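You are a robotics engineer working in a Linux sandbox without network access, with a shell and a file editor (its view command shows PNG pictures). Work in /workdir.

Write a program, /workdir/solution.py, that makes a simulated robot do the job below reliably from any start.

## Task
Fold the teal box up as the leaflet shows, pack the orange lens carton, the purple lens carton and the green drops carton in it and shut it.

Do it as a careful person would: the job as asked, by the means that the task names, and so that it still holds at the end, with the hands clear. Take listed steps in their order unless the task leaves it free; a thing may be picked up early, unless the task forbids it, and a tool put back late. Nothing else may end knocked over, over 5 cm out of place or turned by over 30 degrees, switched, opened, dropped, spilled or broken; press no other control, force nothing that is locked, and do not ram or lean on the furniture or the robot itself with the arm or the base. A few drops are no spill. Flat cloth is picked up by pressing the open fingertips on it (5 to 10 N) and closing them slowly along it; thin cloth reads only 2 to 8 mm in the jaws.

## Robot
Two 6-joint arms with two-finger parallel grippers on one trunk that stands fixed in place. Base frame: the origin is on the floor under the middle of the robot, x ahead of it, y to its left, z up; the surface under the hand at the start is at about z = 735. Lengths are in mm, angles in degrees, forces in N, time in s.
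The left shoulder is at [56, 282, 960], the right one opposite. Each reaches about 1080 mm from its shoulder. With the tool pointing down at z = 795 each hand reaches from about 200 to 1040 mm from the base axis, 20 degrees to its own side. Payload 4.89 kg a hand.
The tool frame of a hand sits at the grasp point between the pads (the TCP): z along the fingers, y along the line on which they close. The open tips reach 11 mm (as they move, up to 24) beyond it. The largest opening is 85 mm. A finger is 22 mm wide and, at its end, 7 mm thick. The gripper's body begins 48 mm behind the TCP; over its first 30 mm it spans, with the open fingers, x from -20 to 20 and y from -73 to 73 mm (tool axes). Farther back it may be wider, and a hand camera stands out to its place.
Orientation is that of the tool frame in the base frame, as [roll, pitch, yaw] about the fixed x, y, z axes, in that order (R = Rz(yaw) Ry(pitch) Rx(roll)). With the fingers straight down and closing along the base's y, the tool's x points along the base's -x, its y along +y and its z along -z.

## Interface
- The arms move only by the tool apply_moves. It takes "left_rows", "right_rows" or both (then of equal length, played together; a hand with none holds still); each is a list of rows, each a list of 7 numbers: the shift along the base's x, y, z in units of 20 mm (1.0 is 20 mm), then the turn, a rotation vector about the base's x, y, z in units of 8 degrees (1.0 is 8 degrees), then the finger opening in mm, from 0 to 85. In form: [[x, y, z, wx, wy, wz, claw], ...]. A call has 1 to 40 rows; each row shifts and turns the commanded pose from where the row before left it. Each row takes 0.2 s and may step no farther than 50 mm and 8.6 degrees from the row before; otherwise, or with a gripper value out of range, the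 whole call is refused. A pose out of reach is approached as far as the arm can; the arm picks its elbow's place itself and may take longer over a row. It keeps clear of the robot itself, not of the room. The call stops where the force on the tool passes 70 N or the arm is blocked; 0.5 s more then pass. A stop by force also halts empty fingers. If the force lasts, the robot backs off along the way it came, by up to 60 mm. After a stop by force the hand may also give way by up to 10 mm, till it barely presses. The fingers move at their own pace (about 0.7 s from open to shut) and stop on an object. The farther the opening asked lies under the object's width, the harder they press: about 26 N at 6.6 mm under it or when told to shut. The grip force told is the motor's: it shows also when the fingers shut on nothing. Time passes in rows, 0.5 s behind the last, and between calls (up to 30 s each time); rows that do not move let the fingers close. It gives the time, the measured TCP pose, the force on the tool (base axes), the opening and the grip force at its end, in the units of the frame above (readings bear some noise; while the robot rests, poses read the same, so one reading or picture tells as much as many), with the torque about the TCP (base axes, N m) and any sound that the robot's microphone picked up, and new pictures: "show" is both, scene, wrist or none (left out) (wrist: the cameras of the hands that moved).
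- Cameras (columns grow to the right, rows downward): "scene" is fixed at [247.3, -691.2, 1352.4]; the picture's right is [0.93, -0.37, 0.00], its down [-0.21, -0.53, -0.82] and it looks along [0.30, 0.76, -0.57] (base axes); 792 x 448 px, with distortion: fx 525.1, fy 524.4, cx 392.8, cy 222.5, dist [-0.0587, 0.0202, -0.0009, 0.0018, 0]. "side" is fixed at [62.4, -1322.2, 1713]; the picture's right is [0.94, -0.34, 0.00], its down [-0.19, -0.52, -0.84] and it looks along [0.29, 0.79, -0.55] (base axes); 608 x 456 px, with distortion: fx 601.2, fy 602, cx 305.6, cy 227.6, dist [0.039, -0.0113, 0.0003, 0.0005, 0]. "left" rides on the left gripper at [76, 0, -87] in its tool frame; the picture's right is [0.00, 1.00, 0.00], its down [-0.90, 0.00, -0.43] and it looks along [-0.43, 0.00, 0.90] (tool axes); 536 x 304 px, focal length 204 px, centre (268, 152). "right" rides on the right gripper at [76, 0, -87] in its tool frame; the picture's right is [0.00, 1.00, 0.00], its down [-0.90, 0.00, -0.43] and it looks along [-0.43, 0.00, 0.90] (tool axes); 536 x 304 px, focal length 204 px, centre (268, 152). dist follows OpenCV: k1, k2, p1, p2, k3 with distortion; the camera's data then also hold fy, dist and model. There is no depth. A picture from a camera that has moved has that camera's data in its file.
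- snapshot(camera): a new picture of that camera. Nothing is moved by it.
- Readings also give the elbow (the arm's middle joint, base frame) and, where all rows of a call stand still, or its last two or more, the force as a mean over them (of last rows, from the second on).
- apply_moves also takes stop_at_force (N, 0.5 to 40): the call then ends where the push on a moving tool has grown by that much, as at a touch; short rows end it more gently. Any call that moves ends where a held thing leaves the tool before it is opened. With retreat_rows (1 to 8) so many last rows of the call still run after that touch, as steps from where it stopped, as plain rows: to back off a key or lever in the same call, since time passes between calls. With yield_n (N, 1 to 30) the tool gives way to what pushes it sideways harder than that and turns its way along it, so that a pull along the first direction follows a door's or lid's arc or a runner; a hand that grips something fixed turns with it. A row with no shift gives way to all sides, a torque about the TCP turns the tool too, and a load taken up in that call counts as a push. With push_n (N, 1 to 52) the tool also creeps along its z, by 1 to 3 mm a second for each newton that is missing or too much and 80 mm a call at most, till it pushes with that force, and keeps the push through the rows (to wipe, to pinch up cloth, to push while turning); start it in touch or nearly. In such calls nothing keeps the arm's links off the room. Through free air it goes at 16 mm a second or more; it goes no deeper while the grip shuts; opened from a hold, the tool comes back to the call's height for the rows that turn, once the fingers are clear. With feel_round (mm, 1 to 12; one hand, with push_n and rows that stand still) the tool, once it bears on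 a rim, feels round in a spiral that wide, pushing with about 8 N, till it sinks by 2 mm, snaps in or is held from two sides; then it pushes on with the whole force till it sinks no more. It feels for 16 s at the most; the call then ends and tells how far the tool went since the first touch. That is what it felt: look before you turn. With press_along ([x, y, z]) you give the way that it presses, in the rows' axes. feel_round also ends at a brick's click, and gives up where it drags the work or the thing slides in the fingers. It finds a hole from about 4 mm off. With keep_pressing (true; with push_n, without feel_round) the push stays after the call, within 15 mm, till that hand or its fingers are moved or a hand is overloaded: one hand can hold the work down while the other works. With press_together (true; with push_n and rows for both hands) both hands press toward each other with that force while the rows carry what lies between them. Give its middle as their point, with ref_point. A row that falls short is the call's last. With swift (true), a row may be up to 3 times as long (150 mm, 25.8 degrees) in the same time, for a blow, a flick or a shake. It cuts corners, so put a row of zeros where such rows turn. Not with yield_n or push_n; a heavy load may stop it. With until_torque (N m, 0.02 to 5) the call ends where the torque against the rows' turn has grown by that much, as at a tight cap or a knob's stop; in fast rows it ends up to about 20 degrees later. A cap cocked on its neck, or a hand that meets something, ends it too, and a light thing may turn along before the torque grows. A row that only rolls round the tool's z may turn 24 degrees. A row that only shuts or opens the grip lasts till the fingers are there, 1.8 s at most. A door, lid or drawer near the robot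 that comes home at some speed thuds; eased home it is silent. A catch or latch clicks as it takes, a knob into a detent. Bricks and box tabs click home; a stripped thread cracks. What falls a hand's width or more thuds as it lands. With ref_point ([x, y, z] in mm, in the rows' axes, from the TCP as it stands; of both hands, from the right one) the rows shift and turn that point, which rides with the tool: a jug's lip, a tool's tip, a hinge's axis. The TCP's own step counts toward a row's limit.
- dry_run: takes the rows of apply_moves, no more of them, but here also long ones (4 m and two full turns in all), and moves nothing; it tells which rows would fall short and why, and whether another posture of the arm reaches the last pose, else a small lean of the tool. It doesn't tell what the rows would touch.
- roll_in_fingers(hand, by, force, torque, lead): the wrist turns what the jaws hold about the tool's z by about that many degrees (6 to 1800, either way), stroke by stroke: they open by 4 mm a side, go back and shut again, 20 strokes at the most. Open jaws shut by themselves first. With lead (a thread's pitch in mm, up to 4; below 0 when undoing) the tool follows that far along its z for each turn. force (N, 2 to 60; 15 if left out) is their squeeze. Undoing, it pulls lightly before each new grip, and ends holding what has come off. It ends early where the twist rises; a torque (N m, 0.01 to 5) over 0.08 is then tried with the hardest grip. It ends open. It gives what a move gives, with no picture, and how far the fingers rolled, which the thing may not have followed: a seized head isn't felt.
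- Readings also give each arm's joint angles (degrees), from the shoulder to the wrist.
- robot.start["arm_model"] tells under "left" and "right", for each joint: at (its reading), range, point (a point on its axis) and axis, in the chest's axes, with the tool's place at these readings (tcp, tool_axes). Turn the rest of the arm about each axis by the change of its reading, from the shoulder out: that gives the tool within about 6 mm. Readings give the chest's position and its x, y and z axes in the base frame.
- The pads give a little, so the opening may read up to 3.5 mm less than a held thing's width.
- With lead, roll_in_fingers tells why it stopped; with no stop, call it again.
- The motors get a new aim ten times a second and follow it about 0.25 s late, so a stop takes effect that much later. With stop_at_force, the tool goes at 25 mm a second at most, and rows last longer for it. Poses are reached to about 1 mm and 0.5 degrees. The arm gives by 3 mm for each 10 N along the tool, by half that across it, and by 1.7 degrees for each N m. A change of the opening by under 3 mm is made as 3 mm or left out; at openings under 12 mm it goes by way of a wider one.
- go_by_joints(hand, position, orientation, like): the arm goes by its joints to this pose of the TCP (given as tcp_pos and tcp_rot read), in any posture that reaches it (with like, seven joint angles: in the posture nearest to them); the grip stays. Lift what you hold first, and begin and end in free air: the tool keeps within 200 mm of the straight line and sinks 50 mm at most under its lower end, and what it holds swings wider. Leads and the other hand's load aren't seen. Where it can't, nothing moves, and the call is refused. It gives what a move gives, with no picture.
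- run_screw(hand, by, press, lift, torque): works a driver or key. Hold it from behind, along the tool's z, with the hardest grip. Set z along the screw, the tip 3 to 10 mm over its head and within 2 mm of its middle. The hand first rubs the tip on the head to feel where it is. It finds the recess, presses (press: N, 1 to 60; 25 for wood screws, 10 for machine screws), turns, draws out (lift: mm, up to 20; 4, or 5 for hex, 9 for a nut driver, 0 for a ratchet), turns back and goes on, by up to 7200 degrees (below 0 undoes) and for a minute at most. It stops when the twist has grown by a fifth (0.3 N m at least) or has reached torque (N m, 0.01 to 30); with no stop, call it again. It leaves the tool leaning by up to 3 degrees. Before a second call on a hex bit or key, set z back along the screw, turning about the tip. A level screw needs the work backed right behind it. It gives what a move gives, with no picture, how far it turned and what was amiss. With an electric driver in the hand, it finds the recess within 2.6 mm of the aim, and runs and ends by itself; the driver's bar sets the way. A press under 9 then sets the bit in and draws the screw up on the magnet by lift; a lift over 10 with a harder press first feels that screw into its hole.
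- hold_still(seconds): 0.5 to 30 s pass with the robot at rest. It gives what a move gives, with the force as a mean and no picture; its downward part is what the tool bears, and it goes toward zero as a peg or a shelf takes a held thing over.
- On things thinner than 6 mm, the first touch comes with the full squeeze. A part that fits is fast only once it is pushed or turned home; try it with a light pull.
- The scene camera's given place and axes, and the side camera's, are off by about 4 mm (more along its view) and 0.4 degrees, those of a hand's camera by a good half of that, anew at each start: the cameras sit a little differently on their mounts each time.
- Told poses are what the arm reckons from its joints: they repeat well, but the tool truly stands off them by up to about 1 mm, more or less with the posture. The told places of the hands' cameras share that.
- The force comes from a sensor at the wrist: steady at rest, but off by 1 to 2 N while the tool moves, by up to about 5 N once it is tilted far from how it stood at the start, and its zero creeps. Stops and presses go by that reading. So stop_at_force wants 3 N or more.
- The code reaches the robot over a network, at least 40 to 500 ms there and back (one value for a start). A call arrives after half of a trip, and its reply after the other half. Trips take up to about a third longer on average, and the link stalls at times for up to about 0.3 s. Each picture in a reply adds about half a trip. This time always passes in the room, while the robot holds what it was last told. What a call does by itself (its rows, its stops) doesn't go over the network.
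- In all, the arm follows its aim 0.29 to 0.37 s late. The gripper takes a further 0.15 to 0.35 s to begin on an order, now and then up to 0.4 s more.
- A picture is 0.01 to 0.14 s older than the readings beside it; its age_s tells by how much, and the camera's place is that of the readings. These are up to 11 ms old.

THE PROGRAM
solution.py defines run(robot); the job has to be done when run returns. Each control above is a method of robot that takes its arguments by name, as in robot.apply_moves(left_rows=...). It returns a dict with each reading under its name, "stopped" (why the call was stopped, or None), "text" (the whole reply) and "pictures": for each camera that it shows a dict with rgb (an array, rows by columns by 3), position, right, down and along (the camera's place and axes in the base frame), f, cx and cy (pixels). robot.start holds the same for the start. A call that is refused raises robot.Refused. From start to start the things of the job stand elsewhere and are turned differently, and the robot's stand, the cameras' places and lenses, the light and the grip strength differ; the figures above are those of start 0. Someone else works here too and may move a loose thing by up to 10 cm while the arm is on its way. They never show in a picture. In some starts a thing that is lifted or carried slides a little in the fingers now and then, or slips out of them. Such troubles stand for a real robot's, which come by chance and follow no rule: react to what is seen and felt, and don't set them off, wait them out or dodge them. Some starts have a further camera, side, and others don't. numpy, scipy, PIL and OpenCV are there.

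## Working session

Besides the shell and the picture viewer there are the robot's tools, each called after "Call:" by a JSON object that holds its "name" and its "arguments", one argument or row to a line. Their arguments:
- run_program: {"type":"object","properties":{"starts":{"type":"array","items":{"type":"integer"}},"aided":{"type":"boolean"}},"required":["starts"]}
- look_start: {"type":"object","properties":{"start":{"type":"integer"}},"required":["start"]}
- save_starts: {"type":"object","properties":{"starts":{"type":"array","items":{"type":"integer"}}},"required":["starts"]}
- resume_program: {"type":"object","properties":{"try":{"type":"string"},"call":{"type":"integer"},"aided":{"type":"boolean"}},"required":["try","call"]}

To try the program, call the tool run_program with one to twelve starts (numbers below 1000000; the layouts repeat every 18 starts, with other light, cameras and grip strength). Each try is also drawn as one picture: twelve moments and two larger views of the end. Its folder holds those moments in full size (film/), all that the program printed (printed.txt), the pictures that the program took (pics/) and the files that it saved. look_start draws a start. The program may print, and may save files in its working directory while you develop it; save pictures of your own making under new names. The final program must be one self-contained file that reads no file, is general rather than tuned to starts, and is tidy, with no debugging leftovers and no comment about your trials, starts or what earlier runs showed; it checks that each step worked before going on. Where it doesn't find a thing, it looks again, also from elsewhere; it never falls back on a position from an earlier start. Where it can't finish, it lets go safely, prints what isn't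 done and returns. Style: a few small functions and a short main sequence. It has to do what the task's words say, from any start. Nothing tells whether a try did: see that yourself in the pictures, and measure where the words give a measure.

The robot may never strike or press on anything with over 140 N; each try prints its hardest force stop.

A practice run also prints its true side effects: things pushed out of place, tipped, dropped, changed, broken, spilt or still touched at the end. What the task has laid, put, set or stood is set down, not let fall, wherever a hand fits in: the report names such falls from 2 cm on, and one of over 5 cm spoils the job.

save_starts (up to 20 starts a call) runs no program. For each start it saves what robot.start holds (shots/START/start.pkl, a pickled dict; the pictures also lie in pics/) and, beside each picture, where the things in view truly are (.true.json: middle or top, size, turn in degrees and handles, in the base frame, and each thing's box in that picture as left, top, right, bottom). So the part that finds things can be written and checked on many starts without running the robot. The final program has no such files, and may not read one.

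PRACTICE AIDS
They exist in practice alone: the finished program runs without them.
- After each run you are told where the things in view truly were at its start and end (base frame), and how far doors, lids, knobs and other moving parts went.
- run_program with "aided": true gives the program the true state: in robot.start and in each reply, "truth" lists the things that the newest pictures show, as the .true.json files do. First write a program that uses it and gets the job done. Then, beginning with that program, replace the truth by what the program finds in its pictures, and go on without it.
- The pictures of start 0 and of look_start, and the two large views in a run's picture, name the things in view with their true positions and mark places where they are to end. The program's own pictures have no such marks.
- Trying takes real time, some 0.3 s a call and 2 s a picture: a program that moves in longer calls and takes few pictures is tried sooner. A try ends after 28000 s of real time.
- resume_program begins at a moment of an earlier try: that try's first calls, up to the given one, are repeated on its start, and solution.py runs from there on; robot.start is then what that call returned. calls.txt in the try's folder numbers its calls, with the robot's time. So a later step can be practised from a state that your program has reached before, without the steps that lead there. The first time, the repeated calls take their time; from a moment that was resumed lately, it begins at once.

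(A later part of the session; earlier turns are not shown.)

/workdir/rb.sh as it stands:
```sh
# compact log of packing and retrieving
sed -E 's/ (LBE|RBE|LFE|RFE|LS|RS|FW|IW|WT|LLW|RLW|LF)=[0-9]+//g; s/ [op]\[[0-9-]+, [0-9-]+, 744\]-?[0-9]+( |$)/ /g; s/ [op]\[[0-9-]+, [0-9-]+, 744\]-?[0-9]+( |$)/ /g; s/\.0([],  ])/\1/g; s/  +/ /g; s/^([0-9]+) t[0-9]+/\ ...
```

```bash
cd /workdir; sed -n 1,330p src/f_fold.py
```

```text
# ---------------------------------------------------------------- folding

def pin(rig, hand, point, axes, force):
    """Set shut fingertips down on a point of the box and hold it down on the table."""
    hand.travel(rig.tips(at(*point[:2], 70), axes))
    if not 2 < hand.touch(rig.tips(point - 6 * Z, axes), 5, 10) < 14:
        raise Failed("the box was not felt where it had been seen")
    hand.press(force)


def secure(rig, holder, point, axes, force, v, *hinges):
    """Pin the box with one hand, then find it afresh with the other from over v."""
    if not close_to(rig.box, rig.workplace, 40, 10):
        arrange(rig)
    worker, expected = rig.back if holder is rig.front else rig.front, rig.box
    worker.travel(eye(rig.box, at(0, v, 250), np.sign(v) * V))
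    pin(rig, holder, point, axes, force)
    locate(rig, worker, v, *hinges)
    if not close_to(rig.box, expected, 10, 4):
        raise Failed("the box has moved")


def check(rig, hand, v, least, *hinges):
    locate(rig, hand, v, *hinges)
    angle = sum(rig.angles[hinge] for hinge in hinges)
    if angle < least:
        raise Failed(f"it sprang back to {angle:.0f} degrees")


def lift_edge(rig, hand, name, along, length, camera, beyond):
    """Push a pad against a panel's edge so that it grips, and raise the panel by it.

    The pad then goes on through further places, given as radius and angle about the hinge."""
    _, hinge, out, _ = PANELS[name]
    axes = lean(out, 5, camera)

    def pad(radius, angle, z):
        return rig.tips(hinge + along + radius * (cos(angle) * out + sin(angle) * Z) + (z - HALF) * Z, axes, 50, out)

    hand.travel(pad(length + 8, 0, 6))
    z = hand.touch(pad(length + 8, 0, -5), 3, 1) - 5.8
    hand.move([pad(length - 4, 0, z)], step=4)
    if rig.angles.get(name, 0) < 8:
        hand.move([pad(length - 4, angle, z) for angle in np.r_[0, 0, 0, 0:19:3.5]],
                  push_n=11, press_along=(turn(Z, rig.box[2]) @ -out).tolist())
        if np.linalg.norm(hand.read("tcp_pos") - hand.aim.place) > 8:
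            raise Failed("the finger slipped over the edge")
    hand.move([pad(length - 5, angle, z) for angle in np.linspace(22, 82, 12)] + [pad(*to, z) for to in beyond], step=6)


def fold_over(rig, hand, name, along, length, camera, top, force=None):
    """Lift a flat panel and hold it down far past upright, so that it springs back to its place."""
    _, hinge, out, _ = PANELS[name]
    radius, tilted, heading = length - 12, lean(camera, 20, camera), turn(Z, rig.box[2])

    def corner(angle):
        point = radius * (cos(angle) * out + sin(angle) * Z) + HALF * (sin(angle) * out - cos(angle) * Z)
        return rig.tips(hinge + along + point - 11 * tilted[:, 0] + 10 * camera, tilted, 14, out)

    lift_edge(rig, hand, name, along, length, camera, [(radius + 4, 91), (radius + 1, 97)])
    hand.move([corner(100)] * 4 + [corner(a) for a in np.linspace(100, top, 9)], step=8)
    if force:
        hand.press(force, heading @ (cos(top) * Z - sin(top) * out), 8)
        hand.pressing = False
        hand.sync()
    else:
        rig.wait(6)
    hand.move([corner(a) for a in np.linspace(top, 100, 5)], step=20)
    hand.move([hand.shifted(heading @ (12 * out + z * Z)) for z in (8, 70)], step=20)


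def fold_side(rig, s):
    secure(rig, rig.back, at(-30 * s, 0, 2.6), lean(V, 40, rig.near), 40, -180)
    fold_over(rig, rig.front, ("side", s), -15 * V, 52.5, -V, 137, force=11)
    check(rig, rig.front, -180, 80, ("side", s))


def swing_ear(rig, hand, s, e):
    """Grip an ear from above, swing it far into the box and back to square."""
    def grip(angle, opening, z=24, outward=0):
        way = at(-s * sin(angle), e * cos(angle))
        return rig.tips(at(s * (76.5 + outward), e * 79.3, z) + 44 * way, tool(-Z, -s * rig.near[0] * way), opening)

    for start in (0, 40, 80):
        hand.travel(grip(start, 36, 65, 4))
        if hand.touch(grip(start, 36, 24, 4), 5, 10) < 4:
            hand.move([grip(start, 0, 24, 2)] * 2 + [grip(start, 0)] * 3)
            if 1.5 < hand.read("opening") < 6:
                break
        hand.move([grip(start, 20, 24)] * 3 + [grip(start, 20, 70)])
    else:
        raise Failed("the ear was not found")
    hand.move([grip(a, 0) for a in np.linspace(start, 151, 22)])
    rig.wait(5)
    hand.move([grip(a, 0) for a in np.linspace(151, 90, 9)])
    held = hand.read("opening") > 1.5
    hand.move([grip(90, 20)] * 3 + [grip(90, 20, 80)])
    if not held:
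        raise Failed("the ear slipped")
    rig.angles["ear", s, e] = 89


def fold_ears(rig, e):
    if e < 0:
        secure(rig, rig.back, at(0, 110, 2.6), lean(V, 40, rig.near), 20, -180)
    else:
        secure(rig, rig.front, at(0, -73, 56), lean(-V, 30, rig.near), 25, 270)
    for s in (1, -1):
        if ("ear", s, e) not in rig.angles:
            swing_ear(rig, rig.front if e < 0 else rig.back, s, e)


def lift_front(rig):
    """Crease the front wall's inner half, so that a finger gets under it."""
    secure(rig, rig.back, at(0, 50, 2.6), lean(V, 45, rig.near), 38, -180)
    lift_edge(rig, rig.front, "inner", 3 * V, 53.3, rig.near, [(60, 78), (85, 50)])
    check(rig, rig.front, -210, 22, "inner", "front")


def roll_front(rig):
    """Raise the front wall, roll its inner half over the ears, and hold the two loosely together."""
    def pad(v, z, degrees=20, opening=49, side=V):
        return rig.tips(at(0, v, z) + 20 * rig.near, lean(-V, degrees, rig.near), opening, side)

    def tuck(angle):
        v, degrees = -75.5 + 38 * cos(angle) + HALF * sin(angle), 20 - angle / 3
        return pad(v, 56 - 38 * sin(angle) + HALF * cos(angle), degrees, (v + 83.8) / cos(degrees))

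    def squeeze(*openings):
        hand.move([pad(-83.3, 7.5, 0, opening, -V) if opening else pad(-78.7, 7.5, 0, 0)
                   for opening in openings for _ in range(4)])
        return hand.read("opening")

    hand = rig.front
    if rig.angles["front"] > 35:
        hand.travel(pad(-135, 35, 20, 85, -V))
        hand.move([pad(-83.5, 40, 20, 85, -V)], step=8)
    else:
        hand.travel(pad(-210, 12, opening=20))
        hand.move([pad(-91 - 85 * cos(a), 85 * sin(a) - 2, opening=np.clip(a, 20, 49)) for a in (10, *range(10, 91, 5))]
                  + [pad(-82 + a / 14 + 38 * sin(a) - 10 * cos(a), 54.8 + 38 * cos(a) + 2 * sin(a))
                     for a in range(40, 81, 10)], step=7)
    hand.move([tuck(0)] * 4 + [tuck(a) for a in range(5, 61, 5)], step=4)
    hand.move([pad(-83.3, z, 0, 28, -V) for z in (20, 5, 7)], step=3)
    caught = 7 < squeeze(22, 17, 13, 0) < 13
    squeeze(14, 14, 10)
    return caught


def lock_front(rig):
    """While one hand holds the front wall rolled over, the other presses its tabs into the floor."""
    holder, presser = rig.front, rig.back
    axes, top = lean(cos(25) * V - sin(25) * rig.near, 50, rig.near), at(0, -77, 56) - 50 * rig.near
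    if not presser.pressing:
        secure(rig, presser, at(0, 50, 2.6), lean(V, 45, rig.near), 38, -210, "inner", "front")
    try:
        if roll_front(rig):
            presser.lift_off()
            presser.move([rig.tips(top + at(0, 100, 25), axes), rig.tips(top + 20 * Z, axes)], step=20)
            presser.touch(rig.tips(top - 6 * Z, axes), 5, 10)
            presser.press(45)
    finally:
        holder.move([holder.shifted(0, 14)] * 8 + [holder.shifted(0, 24)] * 3 + [holder.shifted(70 * Z, 24)], step=20)
        presser.travel(rig.tips(at(0, 130, 130), axes))
        tell_state(rig, holder, -V, 180, (LOCKED, SPRUNG, {}))
    if rig.angles["top"] < 90:
        raise Failed("its tabs did not catch")


def seat_tabs(rig):
    rig.back.rest()
    locate(rig, rig.front, -180)
    pin(rig, rig.front, at(0, -76, 56), tool(-Z, rig.near), 45)
    rig.front.lift_off()


def fold_wing(rig, s):
    secure(rig, rig.front, at(-30 * s, 215, 2.6), lean(-V, 40, rig.near), 40, 350)
    fold_over(rig, rig.back, ("wing", s), 230 * V, 44.2, V, 163)
    check(rig, rig.back, 350, 87, ("wing", s))


def fold_flap(rig):
    """The flap is only half folded: its spring against the front wall is what keeps the lid shut."""
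    secure(rig, rig.front, at(0, 180, 2.6), lean(-V, 40, rig.near), 40, 370)
    fold_over(rig, rig.back, "flap", 0 * U, 44, rig.near, 101)
    check(rig, rig.back, 370, 45, "flap")


def raise_back(rig):
    """Take the lid by a wing and raise the back wall with it."""
    def grip(angle, opening, away=0):
        axes = turn(U, angle) @ lean(V, 50, -V)
        return rig.tips(at(72.3, 81, HALF) + turn(U, angle) @ at(0, 140, 20) - away * axes[:, 2], axes, opening)

    hand, start = rig.back, rig.angles.get("back", 0)
    secure(rig, rig.front, at(-10, -20, 2.6), lean(-V, 20, -V), 25, 350)
    hand.travel(grip(start, 36, 110))
    hand.move([grip(start, 36)], step=15)
    if not 1.5 < hand.grip(0) < 6:
        raise Failed("the wing was not found")
    hand.move([grip(a, 0) for a in np.linspace(start, 88, 21)])
    rig.wait(5)
    hand.move([grip(a, 0) for a in np.linspace(88, 40, 7)])
    hand.move([grip(40, 30)] * 3 + [grip(40, 30, 90)])
    rig.angles["back"] = 40
    hand.rest()
    check(rig, rig.front, -130, 28, "back")


# ---------------------------------------------------------------- packing and shutting

def still_to_pack(rig):
    """Look into the box. Returns the cartons from the first one on that doesn't lie flat in its place."""
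    def packed(carton):
        pose, match = find_carton(view, carton, 2 * HALF)
        if match < 0.55 or not in_tray(rig, pose):
            return False
        rig.cartons[carton] = pose
        corners = placed(block(carton), relative(pose, rig.box))[:, :2]
        return (corners > carton.least).all() and (corners < (72, 82)).all()

    rig.back.rest()
    locate(rig, rig.front, -130)
    view = rig.front.look(eye(rig.box, at(0, -30, 230), -V, 12))
    return list(dropwhile(packed, CARTONS))


def put_in(rig, carton):
    u, v, yaw = carton.entry
    goal = np.r_[placed(at(u, v), rig.box)[:2], rig.box[2] + yaw]
    hand = pick(rig, carton, goal)
    carry(rig, hand, carton, goal, 2 * HALF)
    if carton.slot != u:
        start, end = (x - carton.size[1] / 2 - 11 for x in (u - 8, carton.slot))
        stops = (start, 10), (end, 10), (end - 4, 10), (end - 4, 70)
        hand.travel(rig.tips(at(start, v, 40), tool(-Z, -V)))
        hand.move([rig.tips(at(x, v, z), tool(-Z, -V)) for x, z in stops], step=6)


def pack(rig):
    """Put the cartons in one by one. One that has fallen or is out of its place is taken out first."""
    for _ in range(12):
        for carton in list(rig.astray):
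            retrieve(rig, carton)
        waiting = still_to_pack(rig)
        if not waiting:
            rig.cartons.clear()
            return
        rig.astray.update([carton for carton in waiting if in_tray(rig, rig.cartons[carton])][-1:])
        if not rig.astray:
            put_in(rig, waiting[0])
    raise Failed("they do not lie in their places")


def shut(rig):
    """Push the lid over from behind, tuck its flap in with the other hand and press it home."""
    front, back, slanted = rig.front, rig.back, lean(-V, 50, rig.near)

    def on_lid(wall, lid, degrees, radius, opening=0):
        along, outward = at(0, cos(wall + lid), sin(wall + lid)), at(0, sin(wall + lid), -cos(wall + lid))
        axes = lean(V, degrees, rig.near)
        across = axes[:, 1] * np.sign(axes[:, 1] @ V)
        point = at(0, 81 + WALL * cos(wall), HALF + WALL * sin(wall)) + radius * along
        return rig.tips(point + (HALF + 2 * abs(across @ outward)) * outward + 2 * across, axes, opening, -V)

    def lowered(gap):
        return on_lid(90, 90 - gap, 27 + 0.4 * gap, 72.5, 85)

    def on_flap(gap, flap, radius=30, clear=0):
        along, outward = at(0, -cos(flap - gap), -sin(flap - gap)), at(0, -sin(flap - gap), cos(flap - gap))
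        point = at(0, 81 - 153.5 * cos(gap), 54.8 + 153.5 * sin(gap)) + radius * along
        return rig.tips(point + (HALF + clear + 4 * abs(slanted[:, 1] @ outward)) * outward, slanted)

    locate(rig, front, -130)
    pin(rig, front, at(0, -73.5, 56), slanted, 25)
    back.travel(rig.tips(at(0, 320, 65), lean(V, 60, rig.near)))
    back.move([on_lid(wall, 0, 60, 130) for wall in (22, *range(24, 91, 6))], step=20)
    back.move([on_lid(90, 62 * t, 60 - 33 * t, 130 - 64 * t) for t in np.linspace(0, 1, 16)], step=20)
    back.move([on_lid(90, 62, 27, 66, opening) for opening in (*np.linspace(13, 85, 12), 85, 85)])
    back.move([on_lid(90, 62, 38, 66, 85), lowered(28)], step=4)
    front.lift_off()
    front.move([rig.tips(at(0, v, z), slanted) for v, z in ((-125, 72), (-125, 95))], step=15)
    back.move([lowered(gap) for gap in (26, 24, 22, 21)])
    front.move([on_flap(21, 59, 30, 10)] + [on_flap(21, flap) for flap in np.linspace(55, 115, 13)], step=10)
    gaps = np.linspace(20, 11, 7)
    rig.move({back: [lowered(gap) for gap in gaps], front: [on_flap(gap, 97 + gap * 0.85, 9 + gap) for gap in gaps]})
    front.move([front.shifted(turn(Z, rig.box[2]) @ at(0, -40, 15))], step=8)
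    back.move([lowered(gap) for gap in np.linspace(10, -1, 8)])
    home = back.read("tcp_pos")[2] < back.aim.place[2] + 3.5
    back.move([back.shifted(z * Z) for z in (20, 100)], step=20)
    back.rest()
    tell_state(rig, front, rig.near, 150, [{"back": a, "lid": a, "flap": a} for a in (90, 86, 80, 70, 60, 52)])
    if not home or rig.angles["lid"] < 90:
        raise Failed("it is still ajar")


def stand_clear(rig):
    for name, hand in rig.hands.items():
        hand.travel(tips(BASE, at(580, 0.7 * ARM_BASE[name][1], 320), tool(-Z, -U), 85))


# ---------------------------------------------------------------- the job

STEPS = [("make room for the box", make_room),
         ("fold up one side", fold_side, 1), ("fold up the other side", fold_side, -1),
         ("fold in the front ears", fold_ears, -1),
         ("lift the front wall", lift_front), ("roll the front wall over and lock it", lock_front),
         ("press the tabs right home", seat_tabs),
         ("fold in the back ears", fold_ears, 1),
         ("fold one wing of the lid", fold_wing, 1), ("fold the other wing of the lid", fold_wing, -1),
         ("fold the lid's flap", fold_flap), ("raise the back wall", raise_back),
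         ("pack the cartons", pack), ("shut the lid", shut), ("take the hands away", stand_clear)]


def attempt(rig, what, step, *arguments):
    """Do a step; if it goes wrong, let go, look at everything afresh and try again."""
    for number in range(5):
        try:
            if number:
                survey(rig)
            step(rig, *arguments)
            return True
        except (Failed, rig.robot.Refused) as trouble:
            print(f"Could not {what}: {trouble}")
            rig.withdraw()
    return False
```

```bash
cd /workdir; sed -n 331,800p src/f_fold.py
```

```text
def run(robot):
    rig = Rig(robot)
    for number, step in enumerate(STEPS):
        if not attempt(rig, *step):
            print("Not done:", ", ".join(what for what, *_ in STEPS[number:]))
            return
    print("The box is folded, packed and shut.")
```

```bash
cd /workdir; cat harness.py; cat build.py; for s in 36 37 38 39 40 43 45 46 48 51 52 53; do echo "== $s"; cat runs/050_start$s/printed.txt | head -12 | cut -c1-150; done
```

```text
# ================================================================ DEV HARNESS
import pickle, sys, time, traceback
np.set_printoptions(suppress=True, precision=1, linewidth=200)
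WATCH = (); LIMIT = 1700
_LOG = open('log.txt', 'w')
def log(*a): _LOG.write(' '.join(map(str, a)) + '\n'); _LOG.flush()
_NAMES = {'right side': ('side', 1), 'left side': ('side', -1), 'front wall': 'front', 'wall top': 'top', 'inner wall': 'inner',
          'back wall': 'back', 'lid': 'lid', 'lid flap': 'flap', 'right lid wing': ('wing', 1), 'left lid wing': ('wing', -1)}
_PIV = {'right side': (76.5, 0), 'left side': (-76.5, 0), 'back wall': (0, 81), 'front wall': (0, -82)}
class _Spy:
    def __init__(s, robot, n=0):
        s._r = robot; s.start = robot.start; s.Refused = robot.Refused; s.n = n; s.rig = None; s.T = {}; s.pics = []
    def _who(s):
        f = sys._getframe(2); out = []
        while f and f.f_code.co_name not in ('attempt', 'run'):
            if f.f_code.co_name not in ('move', '<listcomp>', 'spy', 'wait'): out.append(f'{f.f_code.co_name}:{f.f_lineno}')
            f = f.f_back
        return '<'.join([o.split(':')[0] for o in out[:1] if len(out) > 1 and o.split(':')[0] in ('travel', 'touch', 'grip', 'press', 'lift_off', 'look')] + [o for o in out if o.split(':')[0] not in ('travel', 'touch', 'grip', 'press', 'lift_off', 'look')][:1])
    def _hand(s, r, h):
        box = s.rig.box if s.rig.box is not None else BASE
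        R = Rotation.from_euler('xyz', r[h + '_tcp_rot'], degrees=True).as_matrix(); B = turn(Z, box[2])
        p = np.array(r[h + '_tcp_pos']) + R[:, 2] * finger_length(r[h + '_opening'])
        return f"{h[0]}{(p - [*box[:2], TABLE]) @ B} F{np.array(r[h + '_wrist_force']) @ B} g{r[h + '_opening']:.1f}{'/%.0f' % r[h + '_grasp_force'] if r[h + '_grasp_force'] > 3 else ''} e{np.linalg.norm(np.array(r[h + '_tcp_pos']) - s.rig.hands[h].aim.place):.1f}"
    def truth(s, r):
        T = {t['name'].replace('teal box ', ''): t for t in r.get('truth', [])}; s.T = T
        if not T: return ''
        ab = lambda n: ''.join(w[0] for w in n.split()).upper() if n != 'lid' else 'LID'
        b = T.get('teal box')
        return (f"{b['centre']} {b['yaw']} " if b else '') + ' '.join(f"{ab(n)}={t['now']:.0f}" for n, t in sorted(T.items()) if 'now' in t and abs(t['now']) > 1.5) + ' ' + ' '.join(f"{n[0]}{[round(x) for x in t['centre']]}{t['yaw']:.0f}{'^%d' % t['tilt'] if t.get('tilt') else ''}" for n, t in T.items() if 'carton' in n and 'goal' not in n)
    def apply_moves(s, **k):
        who = s._who(); watch = who.split('<')[0].split(':')[0] in WATCH or (who.split('<')[0] in ('touch', 'press') and who.split('<')[-1].split(':')[0] in WATCH)
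        if watch: k['show'] = 'scene'
        r = s._r.apply_moves(**k); s.n += 1
        if r['t'] > LIMIT: raise RuntimeError('time limit')
        extra = [l[:150] for l in r['text'].split('\n') if l and not l.startswith(('left_', 'right_', 'chest', 't:', 'left joints', 'right joints', 'stops so far', 'stopped')) and 'picture' not in l]
        why = r['stopped'] or ''
        why = 'TOUCH' if 'as was asked' in why else 'LEFT' if 'held thing left' in why else why[:200]
        log(s.n, f"t{r['t']:.0f}", who, ' | '.join(s._hand(r, h) for h in ('left', 'right') if h + '_rows' in k), why, *extra)
        if watch: log('          >', s.truth(r))
        return r
    def hold_still(s, **k):
        r = s._r.hold_still(**k); s.n += 1; log(s.n, 'wait', ' | '.join(s._hand(r, h) for h in ('left', 'right'))); return r
    def snapshot(s, **k):
        r = s._r.snapshot(**k); s.n += 1; log(s.n, 'SNAP', k['camera'], s.truth(r)); return r
def _spy(name, show):
    f = globals()[name]
    def spy(*a, **k):
        t = time.process_time(); out = f(*a, **k); log('     ', name, show(out, a, k), f'{time.process_time() - t:.1f}s'); return out
    globals()[name] = spy
_spy('fit_box', lambda o, a, k: f"{o[0]} q{o[3]:.2f} " + ' '.join(f'{n}={o[1][n]:.1f}' for n in (a[3] if len(a) > 3 else ())) + (f' mount {o[2]}' if k.get('calibrate') else ''))
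_spy('choose_workplace', lambda o, a, k: o)
_spy('find_tilted', lambda o, a, k: f'{o[0]} yaw {np.degrees(np.arctan2(o[1][1,0],o[1][0,0])):.0f} tilt {np.degrees(np.arccos(o[1][2,2])):.0f} pitch {np.degrees(np.arcsin(o[1][2,0])):.0f}')
_spy('choose_grip', lambda o, a, k: f'{o[0].place} fingers {100*o[0].axes[:,2]} w{o[1]} clear {clearance(a[0],a[1],o[0]):.1f}')
_spy('still_to_pack', lambda o, a, k: [c.name[0] for c in o])
_spy('choose_parking', lambda o, a, k: o)
_fc = find_carton
def find_carton(view, carton, *a, **k):
    o = _fc(view, carton, *a, **k)
    if view.place[2] < TABLE + 400 and o[0] is not None: log('      carton', carton.name[0], o[0], f'{o[1]:.2f}')
    return o
_KEEP = ('box', 'workplace', 'room', 'near', 'angles')
def _save(rig, number):
    S = {k: getattr(rig, k) for k in _KEEP}
    S.update(cartons={c.name: p for c, p in rig.cartons.items()}, roles=rig.front and (rig.front.name, rig.back.name), number=number,
             hands={n: (h.mount, h.pressing, tuple(h.aim)) for n, h in rig.hands.items()})
    pickle.dump(S, open(f'state{rig.robot.n}.pkl', 'wb'))
def _load(rig, path):
    S = pickle.load(open(path, 'rb'))
    for k in _KEEP: setattr(rig, k, S[k])
    rig.cartons = {c: S['cartons'][c.name] for c in CARTONS if c.name in S['cartons']}
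    if S['roles']: rig.front, rig.back = (rig.hands[n] for n in S['roles'])
    for n, (m, p, a) in S['hands'].items(): rig.hands[n].mount, rig.hands[n].pressing, rig.hands[n].aim = m, p, Pose(*a)
    return S['number']
def run(robot):
    spy = _Spy(robot, int(RESUME.split('state')[-1][:-4]) if RESUME else 0); rig = spy.rig = Rig(spy)
    globals()['print'] = lambda *a: (log('###', *a), sys.stdout.write(' '.join(map(str, a))[:160] + '\n'))
    first = _load(rig, RESUME) if RESUME else 0
    try:
        for number, step in enumerate(STEPS):
            if first <= number < UNTIL:
                _save(rig, number); log('=====', number, step[0], 'state', spy.n)
                if not attempt(rig, *step): print('Not done:', step[0]); return
        _save(rig, min(UNTIL, len(STEPS))); log('===== end', spy.n)
        if UNTIL >= len(STEPS): spy.snapshot(camera='scene'); print('done')
    except Exception:
        log(traceback.format_exc()); print('EXCEPTION', traceback.format_exc()[-150:])
import sys,glob
src=''.join(open(f).read() for f in sorted(glob.glob('/workdir/src/*.py')))
a=dict(x.split('=') for x in sys.argv[1:] if '=' in x)
if 'dev' in sys.argv:
    src+=open('/workdir/harness.py').read()+f"\nRESUME={('/workdir/'+glob.glob('runs/'+a['resume'].split(':')[0]+'*')[0]+'/state'+a['resume'].split(':')[1]+'.pkl') if 'resume' in a else None!r}\nUNTIL={a.get('until',99)}\n"
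    if 'extra' in a: src+=open(a['extra']).read()
compile(src,'solution.py','exec')
open('/workdir/solution.py','w').write(src); print(len(src.split('\n')),'lines')
== 36
Could not pack the cartons: the green drops carton slipped
Could not pack the cartons: the green drops carton could not be laid flat
EXCEPTION  apply_moves
    if r['t'] > LIMIT: raise RuntimeError('time limit')
                       ^^^^^^^^^^^^^^^^^^^^^^^^^^^^^^^^
RuntimeError: time limit

== 37
Could not roll the front wall over and lock it: its tabs did not catch
Could not roll the front wall over and lock it: its tabs did not catch
Could not roll the front wall over and lock it: stopped in row 4 (right hand): the force on the tool passed its limit at 75 N (the readings are from a
Could not pack the cartons: the orange lens carton slipped
Could not pack the cartons: it is out of reach
Could not pack the cartons: the purple lens carton slipped
done
== 38
Could not pack the cartons: the orange lens carton slipped
Could not pack the cartons: it is out of reach
Could not pack the cartons: the purple lens carton slipped
Could not pack the cartons: it is out of reach
Could not pack the cartons: it is out of reach
Not done: pack the cartons
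== 39
Could not pack the cartons: the green drops carton slipped
Could not pack the cartons: it is out of reach
Could not pack the cartons: it is out of reach
Could not pack the cartons: it is out of reach
Could not pack the cartons: it is out of reach
Not done: pack the cartons
== 40
Could not pack the cartons: the green drops carton slipped
Could not pack the cartons: the orange lens carton slipped
EXCEPTION  apply_moves
    if r['t'] > LIMIT: raise RuntimeError('time limit')
                       ^^^^^^^^^^^^^^^^^^^^^^^^^^^^^^^^
RuntimeError: time limit

== 43
Could not pack the cartons: the orange lens carton slipped
Could not pack the cartons: it is out of reach
Could not pack the cartons: the purple lens carton slipped
done
== 45
Could not pack the cartons: the green drops carton slipped
Could not pack the cartons: the orange lens carton slipped
done
== 46
Could not pack the cartons: the green drops carton slipped
Could not pack the cartons: the purple lens carton slipped
done
== 48
Could not make room for the box: the green drops carton slipped
Could not pack the cartons: the green drops carton slipped
Could not pack the cartons: the orange lens carton slipped
Could not pack the cartons: the purple lens carton slipped
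Could not pack the cartons: the purple lens carton was not where it had been seen
Could not pack the cartons: the box and the cartons were not all found
Not done: pack the cartons
== 51
Could not pack the cartons: the orange lens carton slipped
EXCEPTION  apply_moves
    if r['t'] > LIMIT: raise RuntimeError('time limit')
                       ^^^^^^^^^^^^^^^^^^^^^^^^^^^^^^^^
RuntimeError: time limit

== 52
Could not make room for the box: the purple lens carton slipped
Could not make room for the box: there is no room to fold the box
Could not pack the cartons: the orange lens carton slipped
Could not pack the cartons: the purple lens carton slipped
Could not pack the cartons: it is out of reach
Could not pack the cartons: it is out of reach
EXCEPTION  apply_moves
    if r['t'] > LIMIT: raise RuntimeError('time limit')
                       ^^^^^^^^^^^^^^^^^^^^^^^^^^^^^^^^
RuntimeError: time limit

== 53
Could not pack the cartons: the green drops carton slipped
Could not pack the cartons: the orange lens carton slipped
Could not pack the cartons: it is out of reach
Could not pack the cartons: it is out of reach
Could not pack the cartons: it is out of reach
Not done: pack the cartons
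```

```bash
cd /workdir; grep -n "=====" runs/050_start37/log.txt | cut -c1-120
```

```text
1:===== 0 make room for the box state 0
119:===== 1 fold up one side state 98
139:===== 2 fold up the other side state 115
160:===== 3 fold in the front ears state 133
183:===== 4 lift the front wall state 154
200:===== 5 roll the front wall over and lock it state 168
331:===== 6 press the tabs right home state 286
340:===== 7 fold in the back ears state 293
362:===== 8 fold one wing of the lid state 313
383:===== 9 fold the other wing of the lid state 331
404:===== 10 fold the lid's flap state 349
425:===== 11 raise the back wall state 367
446:===== 12 pack the cartons state 385
650:===== 13 shut the lid state 531
673:===== 14 take the hands away state 552
676:===== end 554
```

```bash
cd /workdir; sed -n 183,340p runs/050_start37/log.txt | sed -E 's/ [opg]\[[0-9-]+, [0-9-]+, 744\]-?[0-9]+//g; s/\.0([],  ])/\1/g; s/  +/ /g' | grep -v "travel<\|lift_off<\|survey\|<survey" | cut -c1-200
```

```text
===== 4 lift the front wall state 154
158 t446 touch<pin:905 l[ 0.5 49.3 6.1] F[-1.7 -2.8 0.6] g0.0/30 e9.6 TOUCH
159 t447 press<pin:907 l[ 0.6 49.3 5.8] F[-7.1 -2.9 39.4] g0.0/29 e0.7 
161 SNAP right [495, -28, 736] 1 LBE=-5 LFE=88 LS=84 RBE=-6 RFE=88 RS=84
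 fit_box [495.6 -28.5 0.7] q0.94 1.4s
163 t458 touch<lift_edge:940 r[ -1.2 -175.7 2.9] F[-0.1 0.3 1.4] g50.4 e5.8 TOUCH
164 t460 lift_edge:941 r[ 0.6 -165.6 2.7] F[-2.3 -7.4 2.7] g51.7/4 e2.1 
165 t462 lift_edge:943 r[ 1.1 -163. 16.9] F[-1. -9.2 1.3] g51.7/5 e2.1 
166 t468 lift_edge:947 r[ 1.4 -167.8 67.3] F[-0.1 1. 0.8] g50.4 e1.7 
168 SNAP right [495, -28, 736] 1 IW=33 LBE=-5 LFE=88 LS=84 RBE=-6 RFE=88 RS=84
 fit_box [496.7 -28.8 0.7] q0.93 inner=34.7 front=0.8 1.9s
===== 5 roll the front wall over and lock it state 168
170 t488 roll_front:1039 r[-18.8 -79.6 73.3] F[-0.3 -0.3 2.6] g49.1 e1.7 
171 t490 roll_front:1039 r[-18.7 -63.8 55.6] F[0.1 1. 4.1] g49.1 e1.5 
172 t495 roll_front:1042 r[-18.6 -66.9 26.4] F[2.2 1.5 0. ] g30.1/6 e3.8 LEFT
173 t496 roll_front:1042 r[-18.9 -67.5 26. ] F[3.2 6.6 3.5] g28.4/4 e3.2 
174 t498 roll_front:1043 r[-19.6 -68.5 7.4] F[0.2 3.4 1. ] g28.1 e1 
175 t501 squeeze:1029 r[-20.5 -74.7 7. ] F[2.6 1.4 0.5] g14.8/4 e4 LEFT
176 t503 squeeze:1029 r[-20.9 -77.4 6.1] F[2.5 2.4 0.8] g9.2/33 e2.1 LEFT
177 t504 squeeze:1029 r[-20.8 -77.4 6.1] F[1.1 7.3 0.3] g9.2/33 e1.9 
178 t508 squeeze:1029 r[-20.1 -77.9 7.4] F[-0. 4.2 -0.7] g10.4 e0.2 
180 t512 lock_front:1058 l[ 50.4 -76.5 75.8] F[-1.8 -3.3 0.2] g0.0/29 e0.6 
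181 t514 touch<lock_front:1059 l[ 50.3 -76.8 62.8] F[-1.9 -2. 1.3] g0.0/30 e12.9 TOUCH
182 t516 press<lock_front:1060 l[ 50.8 -77.9 60.9] F[-11.8 -0.9 43.6] g0.0/30 e2.6 
183 t520 lock_front:1062 r[-20.2 -78.3 78.5] F[-0.4 0.1 0. ] g24.5 e0.7 
187 SNAP right [498, -37, 737] 0 FW=52 IW=72 LBE=-5 LFE=88 RBE=-6 RFE=88 WT=39
### Could not roll the front wall over and lock it: its tabs did not catch
188 t532 grip<withdraw:615 l[ -0.5 130.4 130.5] F[-1.8 -3.6 0. ] g5.9 e0.1 
189 t534 withdraw:616 l[ 18.9 172. 168.9] F[-2.3 -3. -0.4] g5.9 e0.2 
191 t539 grip<withdraw:615 r[ 0.3 -103.6 153.6] F[-0.1 0.5 0.3] g84.8 e0 
192 t540 withdraw:616 r[ 0.5 -103.3 213.6] F[-0.4 0.4 0.5] g85.1 e0.4 
196 SNAP left [498, -37, 737] 0 FW=52 IW=72 LBE=-5 LFE=88 LS=84 RFE=88 WT=39
197 SNAP right [498, -37, 737] 0 FW=52 IW=72 LBE=-5 LFE=88 LS=84 RFE=88 WT=39
199 SNAP left [498, -37, 737] 0 FW=52 IW=72 LFE=88 RBE=-6 RFE=88 RS=84 WT=39
200 SNAP right [498, -37, 737] 0 FW=52 IW=72 LFE=88 RBE=-6 RFE=88 RS=84 WT=39
 fit_box [497.3 -36.8 -0.2] q0.83 6.1s
203 t574 touch<pin:905 l[ 0.3 50.3 6. ] F[-1.6 -3.3 1. ] g0.0/23 e9.4 TOUCH
204 t576 press<pin:907 l[ 0.3 50.4 5.8] F[-7.9 -3. 38.1] g0.0/23 e0.6 
206 SNAP right [498, -37, 736] 0 FW=52 IW=72 LBE=-5 LFE=88 LS=84 RBE=-6 RFE=88 RS=84 WT=39
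 fit_box [499.1 -38.6 -0.2] q0.87 inner=74.5 front=51.6 1.7s
208 t586 roll_front:1036 r[-19.6 -44.4 54.5] F[ 1. -1.3 1.5] g85.1 e0.9 
209 t592 roll_front:1042 r[-19.2 -69.3 24.6] F[-0.6 2.6 3.1] g29.2 e1.1 
210 t594 roll_front:1043 r[-19. -69.1 6.6] F[-1. 1.4 0.7] g28.8 e1.1 
211 t598 squeeze:1029 r[-18.9 -76.1 7.7] F[ 1.1 10.7 1. ] g9.2/38 e2.8 
212 t601 squeeze:1029 r[-18.7 -77.2 7.6] F[-0.7 4.8 -0.6] g10.8 e1.6 
214 t605 lock_front:1058 l[ 50.7 -76.7 76.6] F[-1.9 -3.3 0.1] g0.0/24 e0.9 
215 t607 touch<lock_front:1059 l[ 50.6 -77.1 62.4] F[-2. -2.6 -0.2] g0.0/23 e12.4 TOUCH
216 t610 press<lock_front:1060 l[ 52.9 -74.6 47.1] F[-0.6 2.9 14.4] g0.0/23 e15.3 
217 t616 lock_front:1062 r[-18. -78.3 78.3] F[-0.1 0.1 0.5] g24.5 e2 
221 SNAP right [504, -54, 736] -5 FW=52 IW=72 LBE=-5 LFE=87 RBE=-6 RFE=87 RS=84 WT=40
### Could not roll the front wall over and lock it: its tabs did not catch
222 t628 grip<withdraw:615 l[ 0.1 130.2 129.3] F[-1.8 -3.1 0.1] g5.9 e0 
223 t629 withdraw:616 l[ 19.3 172.1 168. ] F[-1.7 -3.3 -0.1] g5.9 e0.3 
225 t635 grip<withdraw:615 r[ -0.1 -104.8 153.2] F[0.1 0.2 0.4] g85.1 e0 
226 t636 withdraw:616 r[ -0.9 -104.9 213.3] F[-0.1 0.1 0.6] g85.1 e0.7 
230 SNAP left [504, -54, 736] -5 FW=52 IW=72 LBE=-5 LFE=87 LS=84 RFE=87 RS=84 WT=40
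231 SNAP right [504, -54, 736] -5 FW=52 IW=72 LBE=-5 LFE=87 LS=84 RFE=87 RS=84 WT=40
233 SNAP left [504, -54, 736] -5 FW=52 IW=72 LFE=87 RBE=-6 RFE=87 RS=84 WT=40
234 SNAP right [504, -54, 736] -5 FW=52 IW=72 LFE=87 RBE=-6 RFE=87 RS=84 WT=40
 fit_box [502.8 -53.3 -5.4] q0.72 4.2s
237 t666 touch<pin:905 l[ 0. 49.7 6. ] F[-1.4 -3.3 1. ] g0.0/29 e9.3 TOUCH
238 t668 press<pin:907 l[ 0.1 49.7 5.7] F[-9.4 -3.5 38.3] g0.0/28 e0.6 
240 SNAP right [504, -54, 736] -5 FW=52 IW=72 LBE=-5 LFE=87 LS=84 RBE=-6 RFE=87 RS=84 WT=40
 fit_box [505.4 -54.9 -5.4] q0.89 inner=72.4 front=51.1 1.3s
242 t678 roll_front:1036 r[-20. -44.2 55.2] F[ 0.5 -1.3 2. ] g85.1 e0.9 
243 t681 roll_front:1042 r[-20.4 -59.5 51.1] F[-0.2 0.7 2.3] g49.7 e23.6 LEFT
244 t685 roll_front:1042 r[-18.8 -57.2 50. ] F[-13.4 21.6 58. ] g43.2/35 e26.9 
245 t686 roll_front:1043 r[-17.2 -59.1 50.2] F[-0.8 -5.7 7.1] g39.2/19 e42.9 stopped in row 4 (right hand): the force on the tool passed its limit at 75 N (the readings are from after the stop); the c
246 t690 lock_front:1062 r[-17.3 -57.6 94.2] F[-0.1 0.7 0.7] g23.9 e24.7 LEFT
247 t692 lock_front:1062 r[-17.7 -59.1 119.1] F[-0.1 0.4 0.6] g23.9 e0.6 
251 SNAP right [508, -46, 736] -5 FW=52 IW=72 LBE=-5 LFE=88 LS=84 RBE=-6 RFE=88 WT=24
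### Could not roll the front wall over and lock it: stopped in row 4 (right hand): the force on the tool passed its limit at 75 N (the readings are from after the stop); the commanded pose is now the 
252 t702 grip<withdraw:615 l[ 0. 129.4 130.3] F[-1.5 -3.2 0. ] g5.9 e0 
253 t704 withdraw:616 l[ 18.9 171.4 168.5] F[-1.7 -3.3 0.1] g5.9 e0.8 
255 t709 grip<withdraw:615 r[ 0.3 -103.4 152. ] F[-0. 0.4 1.1] g85.1 e0.1 
256 t710 withdraw:616 r[ 0.3 -104.3 212.7] F[-0.3 0.7 0.3] g85.1 e1 
260 SNAP left [508, -46, 736] -5 FW=52 IW=72 LBE=-5 LFE=88 LS=84 RFE=88 WT=24
261 SNAP right [508, -46, 736] -5 FW=52 IW=72 LBE=-5 LFE=88 LS=84 RFE=88 WT=24
263 SNAP left [508, -46, 736] -5 FW=52 IW=72 LFE=88 RBE=-6 RFE=88 RS=84 WT=24
264 SNAP right [508, -46, 736] -5 FW=52 IW=72 LFE=88 RBE=-6 RFE=88 RS=84 WT=24
 fit_box [507. -69.1 -4.9] q0.36 5.0s
 fit_box [527.9 129.5 74.2] q0.07 4.2s
 fit_box [545.7 103.8 159.8] q0.13 5.6s
 fit_box [509.4 -46.6 -4.6] q0.54 4.4s
267 t757 touch<pin:905 l[ 0.3 50.5 5.9] F[-0.7 -3.3 1.4] g0.0/31 e9.3 TOUCH
268 t759 press<pin:907 l[ 0.4 50.6 5.7] F[-8.9 -3.3 37.5] g0.0/30 e0.6 
270 SNAP right [508, -46, 736] -5 FW=52 IW=72 LBE=-5 LFE=88 LS=84 RBE=-6 RFE=88 RS=84 WT=24
 fit_box [508.1 -56. -4.9] q0.54 inner=164.5 front=112.3 2.0s
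272 t771 roll_front:1036 r[-19. -43.3 53.8] F[-1.3 -0.6 1.2] g85.1 e1.3 
273 t776 roll_front:1042 r[-17.9 -59.1 35.4] F[-4.3 23.5 25.4] g36.4/34 e14.4 
274 t777 roll_front:1043 r[-18.7 -68.9 17.7] F[-1.1 1.7 2. ] g26.5 e10.9 LEFT
275 t779 roll_front:1043 r[-20.4 -68.9 6.7] F[-0.3 1.5 2.1] g26.5 e0.6 
276 t783 squeeze:1029 r[-19.4 -72.6 6.8] F[ 2. 22.2 0.9] g9.2/38 e6 
277 t786 squeeze:1029 r[-19.8 -74.1 7.4] F[ 0.4 14.8 -2. ] g11.5/7 e4 
279 t790 lock_front:1058 l[ 50. -77.2 75.7] F[-1.6 -3.2 -0.1] g0.0/31 e0.4 
280 t792 touch<lock_front:1059 l[ 50.4 -77.2 63.4] F[-1.5 -3. 0.5] g0.0/30 e13.4 TOUCH
281 t794 press<lock_front:1060 l[ 51.2 -77.4 58.1] F[-11.8 0.4 42.3] g0.0/31 e5.9 heard: click, click
282 t798 lock_front:1062 r[-21. -78. 78.8] F[-0.2 0.6 0.2] g23.9 e1.4 
286 SNAP right [510, -57, 737] -6 FW=90 IW=86 LBE=-5 LFE=90 RBE=-6 RFE=90 WT=93
===== 6 press the tabs right home state 286
289 SNAP right [510, -57, 737] -6 FW=90 IW=86 LBE=-5 LFE=90 LS=90 RBE=-6 RFE=90 RS=90 WT=93
 fit_box [511.4 -58.9 -5.9] q0.75 1.3s
291 t821 touch<pin:905 r[ -0.4 -76.2 55.8] F[-0.3 0.4 2.8] g0.0/28 e5.8 TOUCH
292 t823 press<pin:907 r[ -0.2 -75.3 55.2] F[-10.4 -2.7 44.3] g0.0/28 e1.1 
===== 7 fold in the back ears state 293
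```

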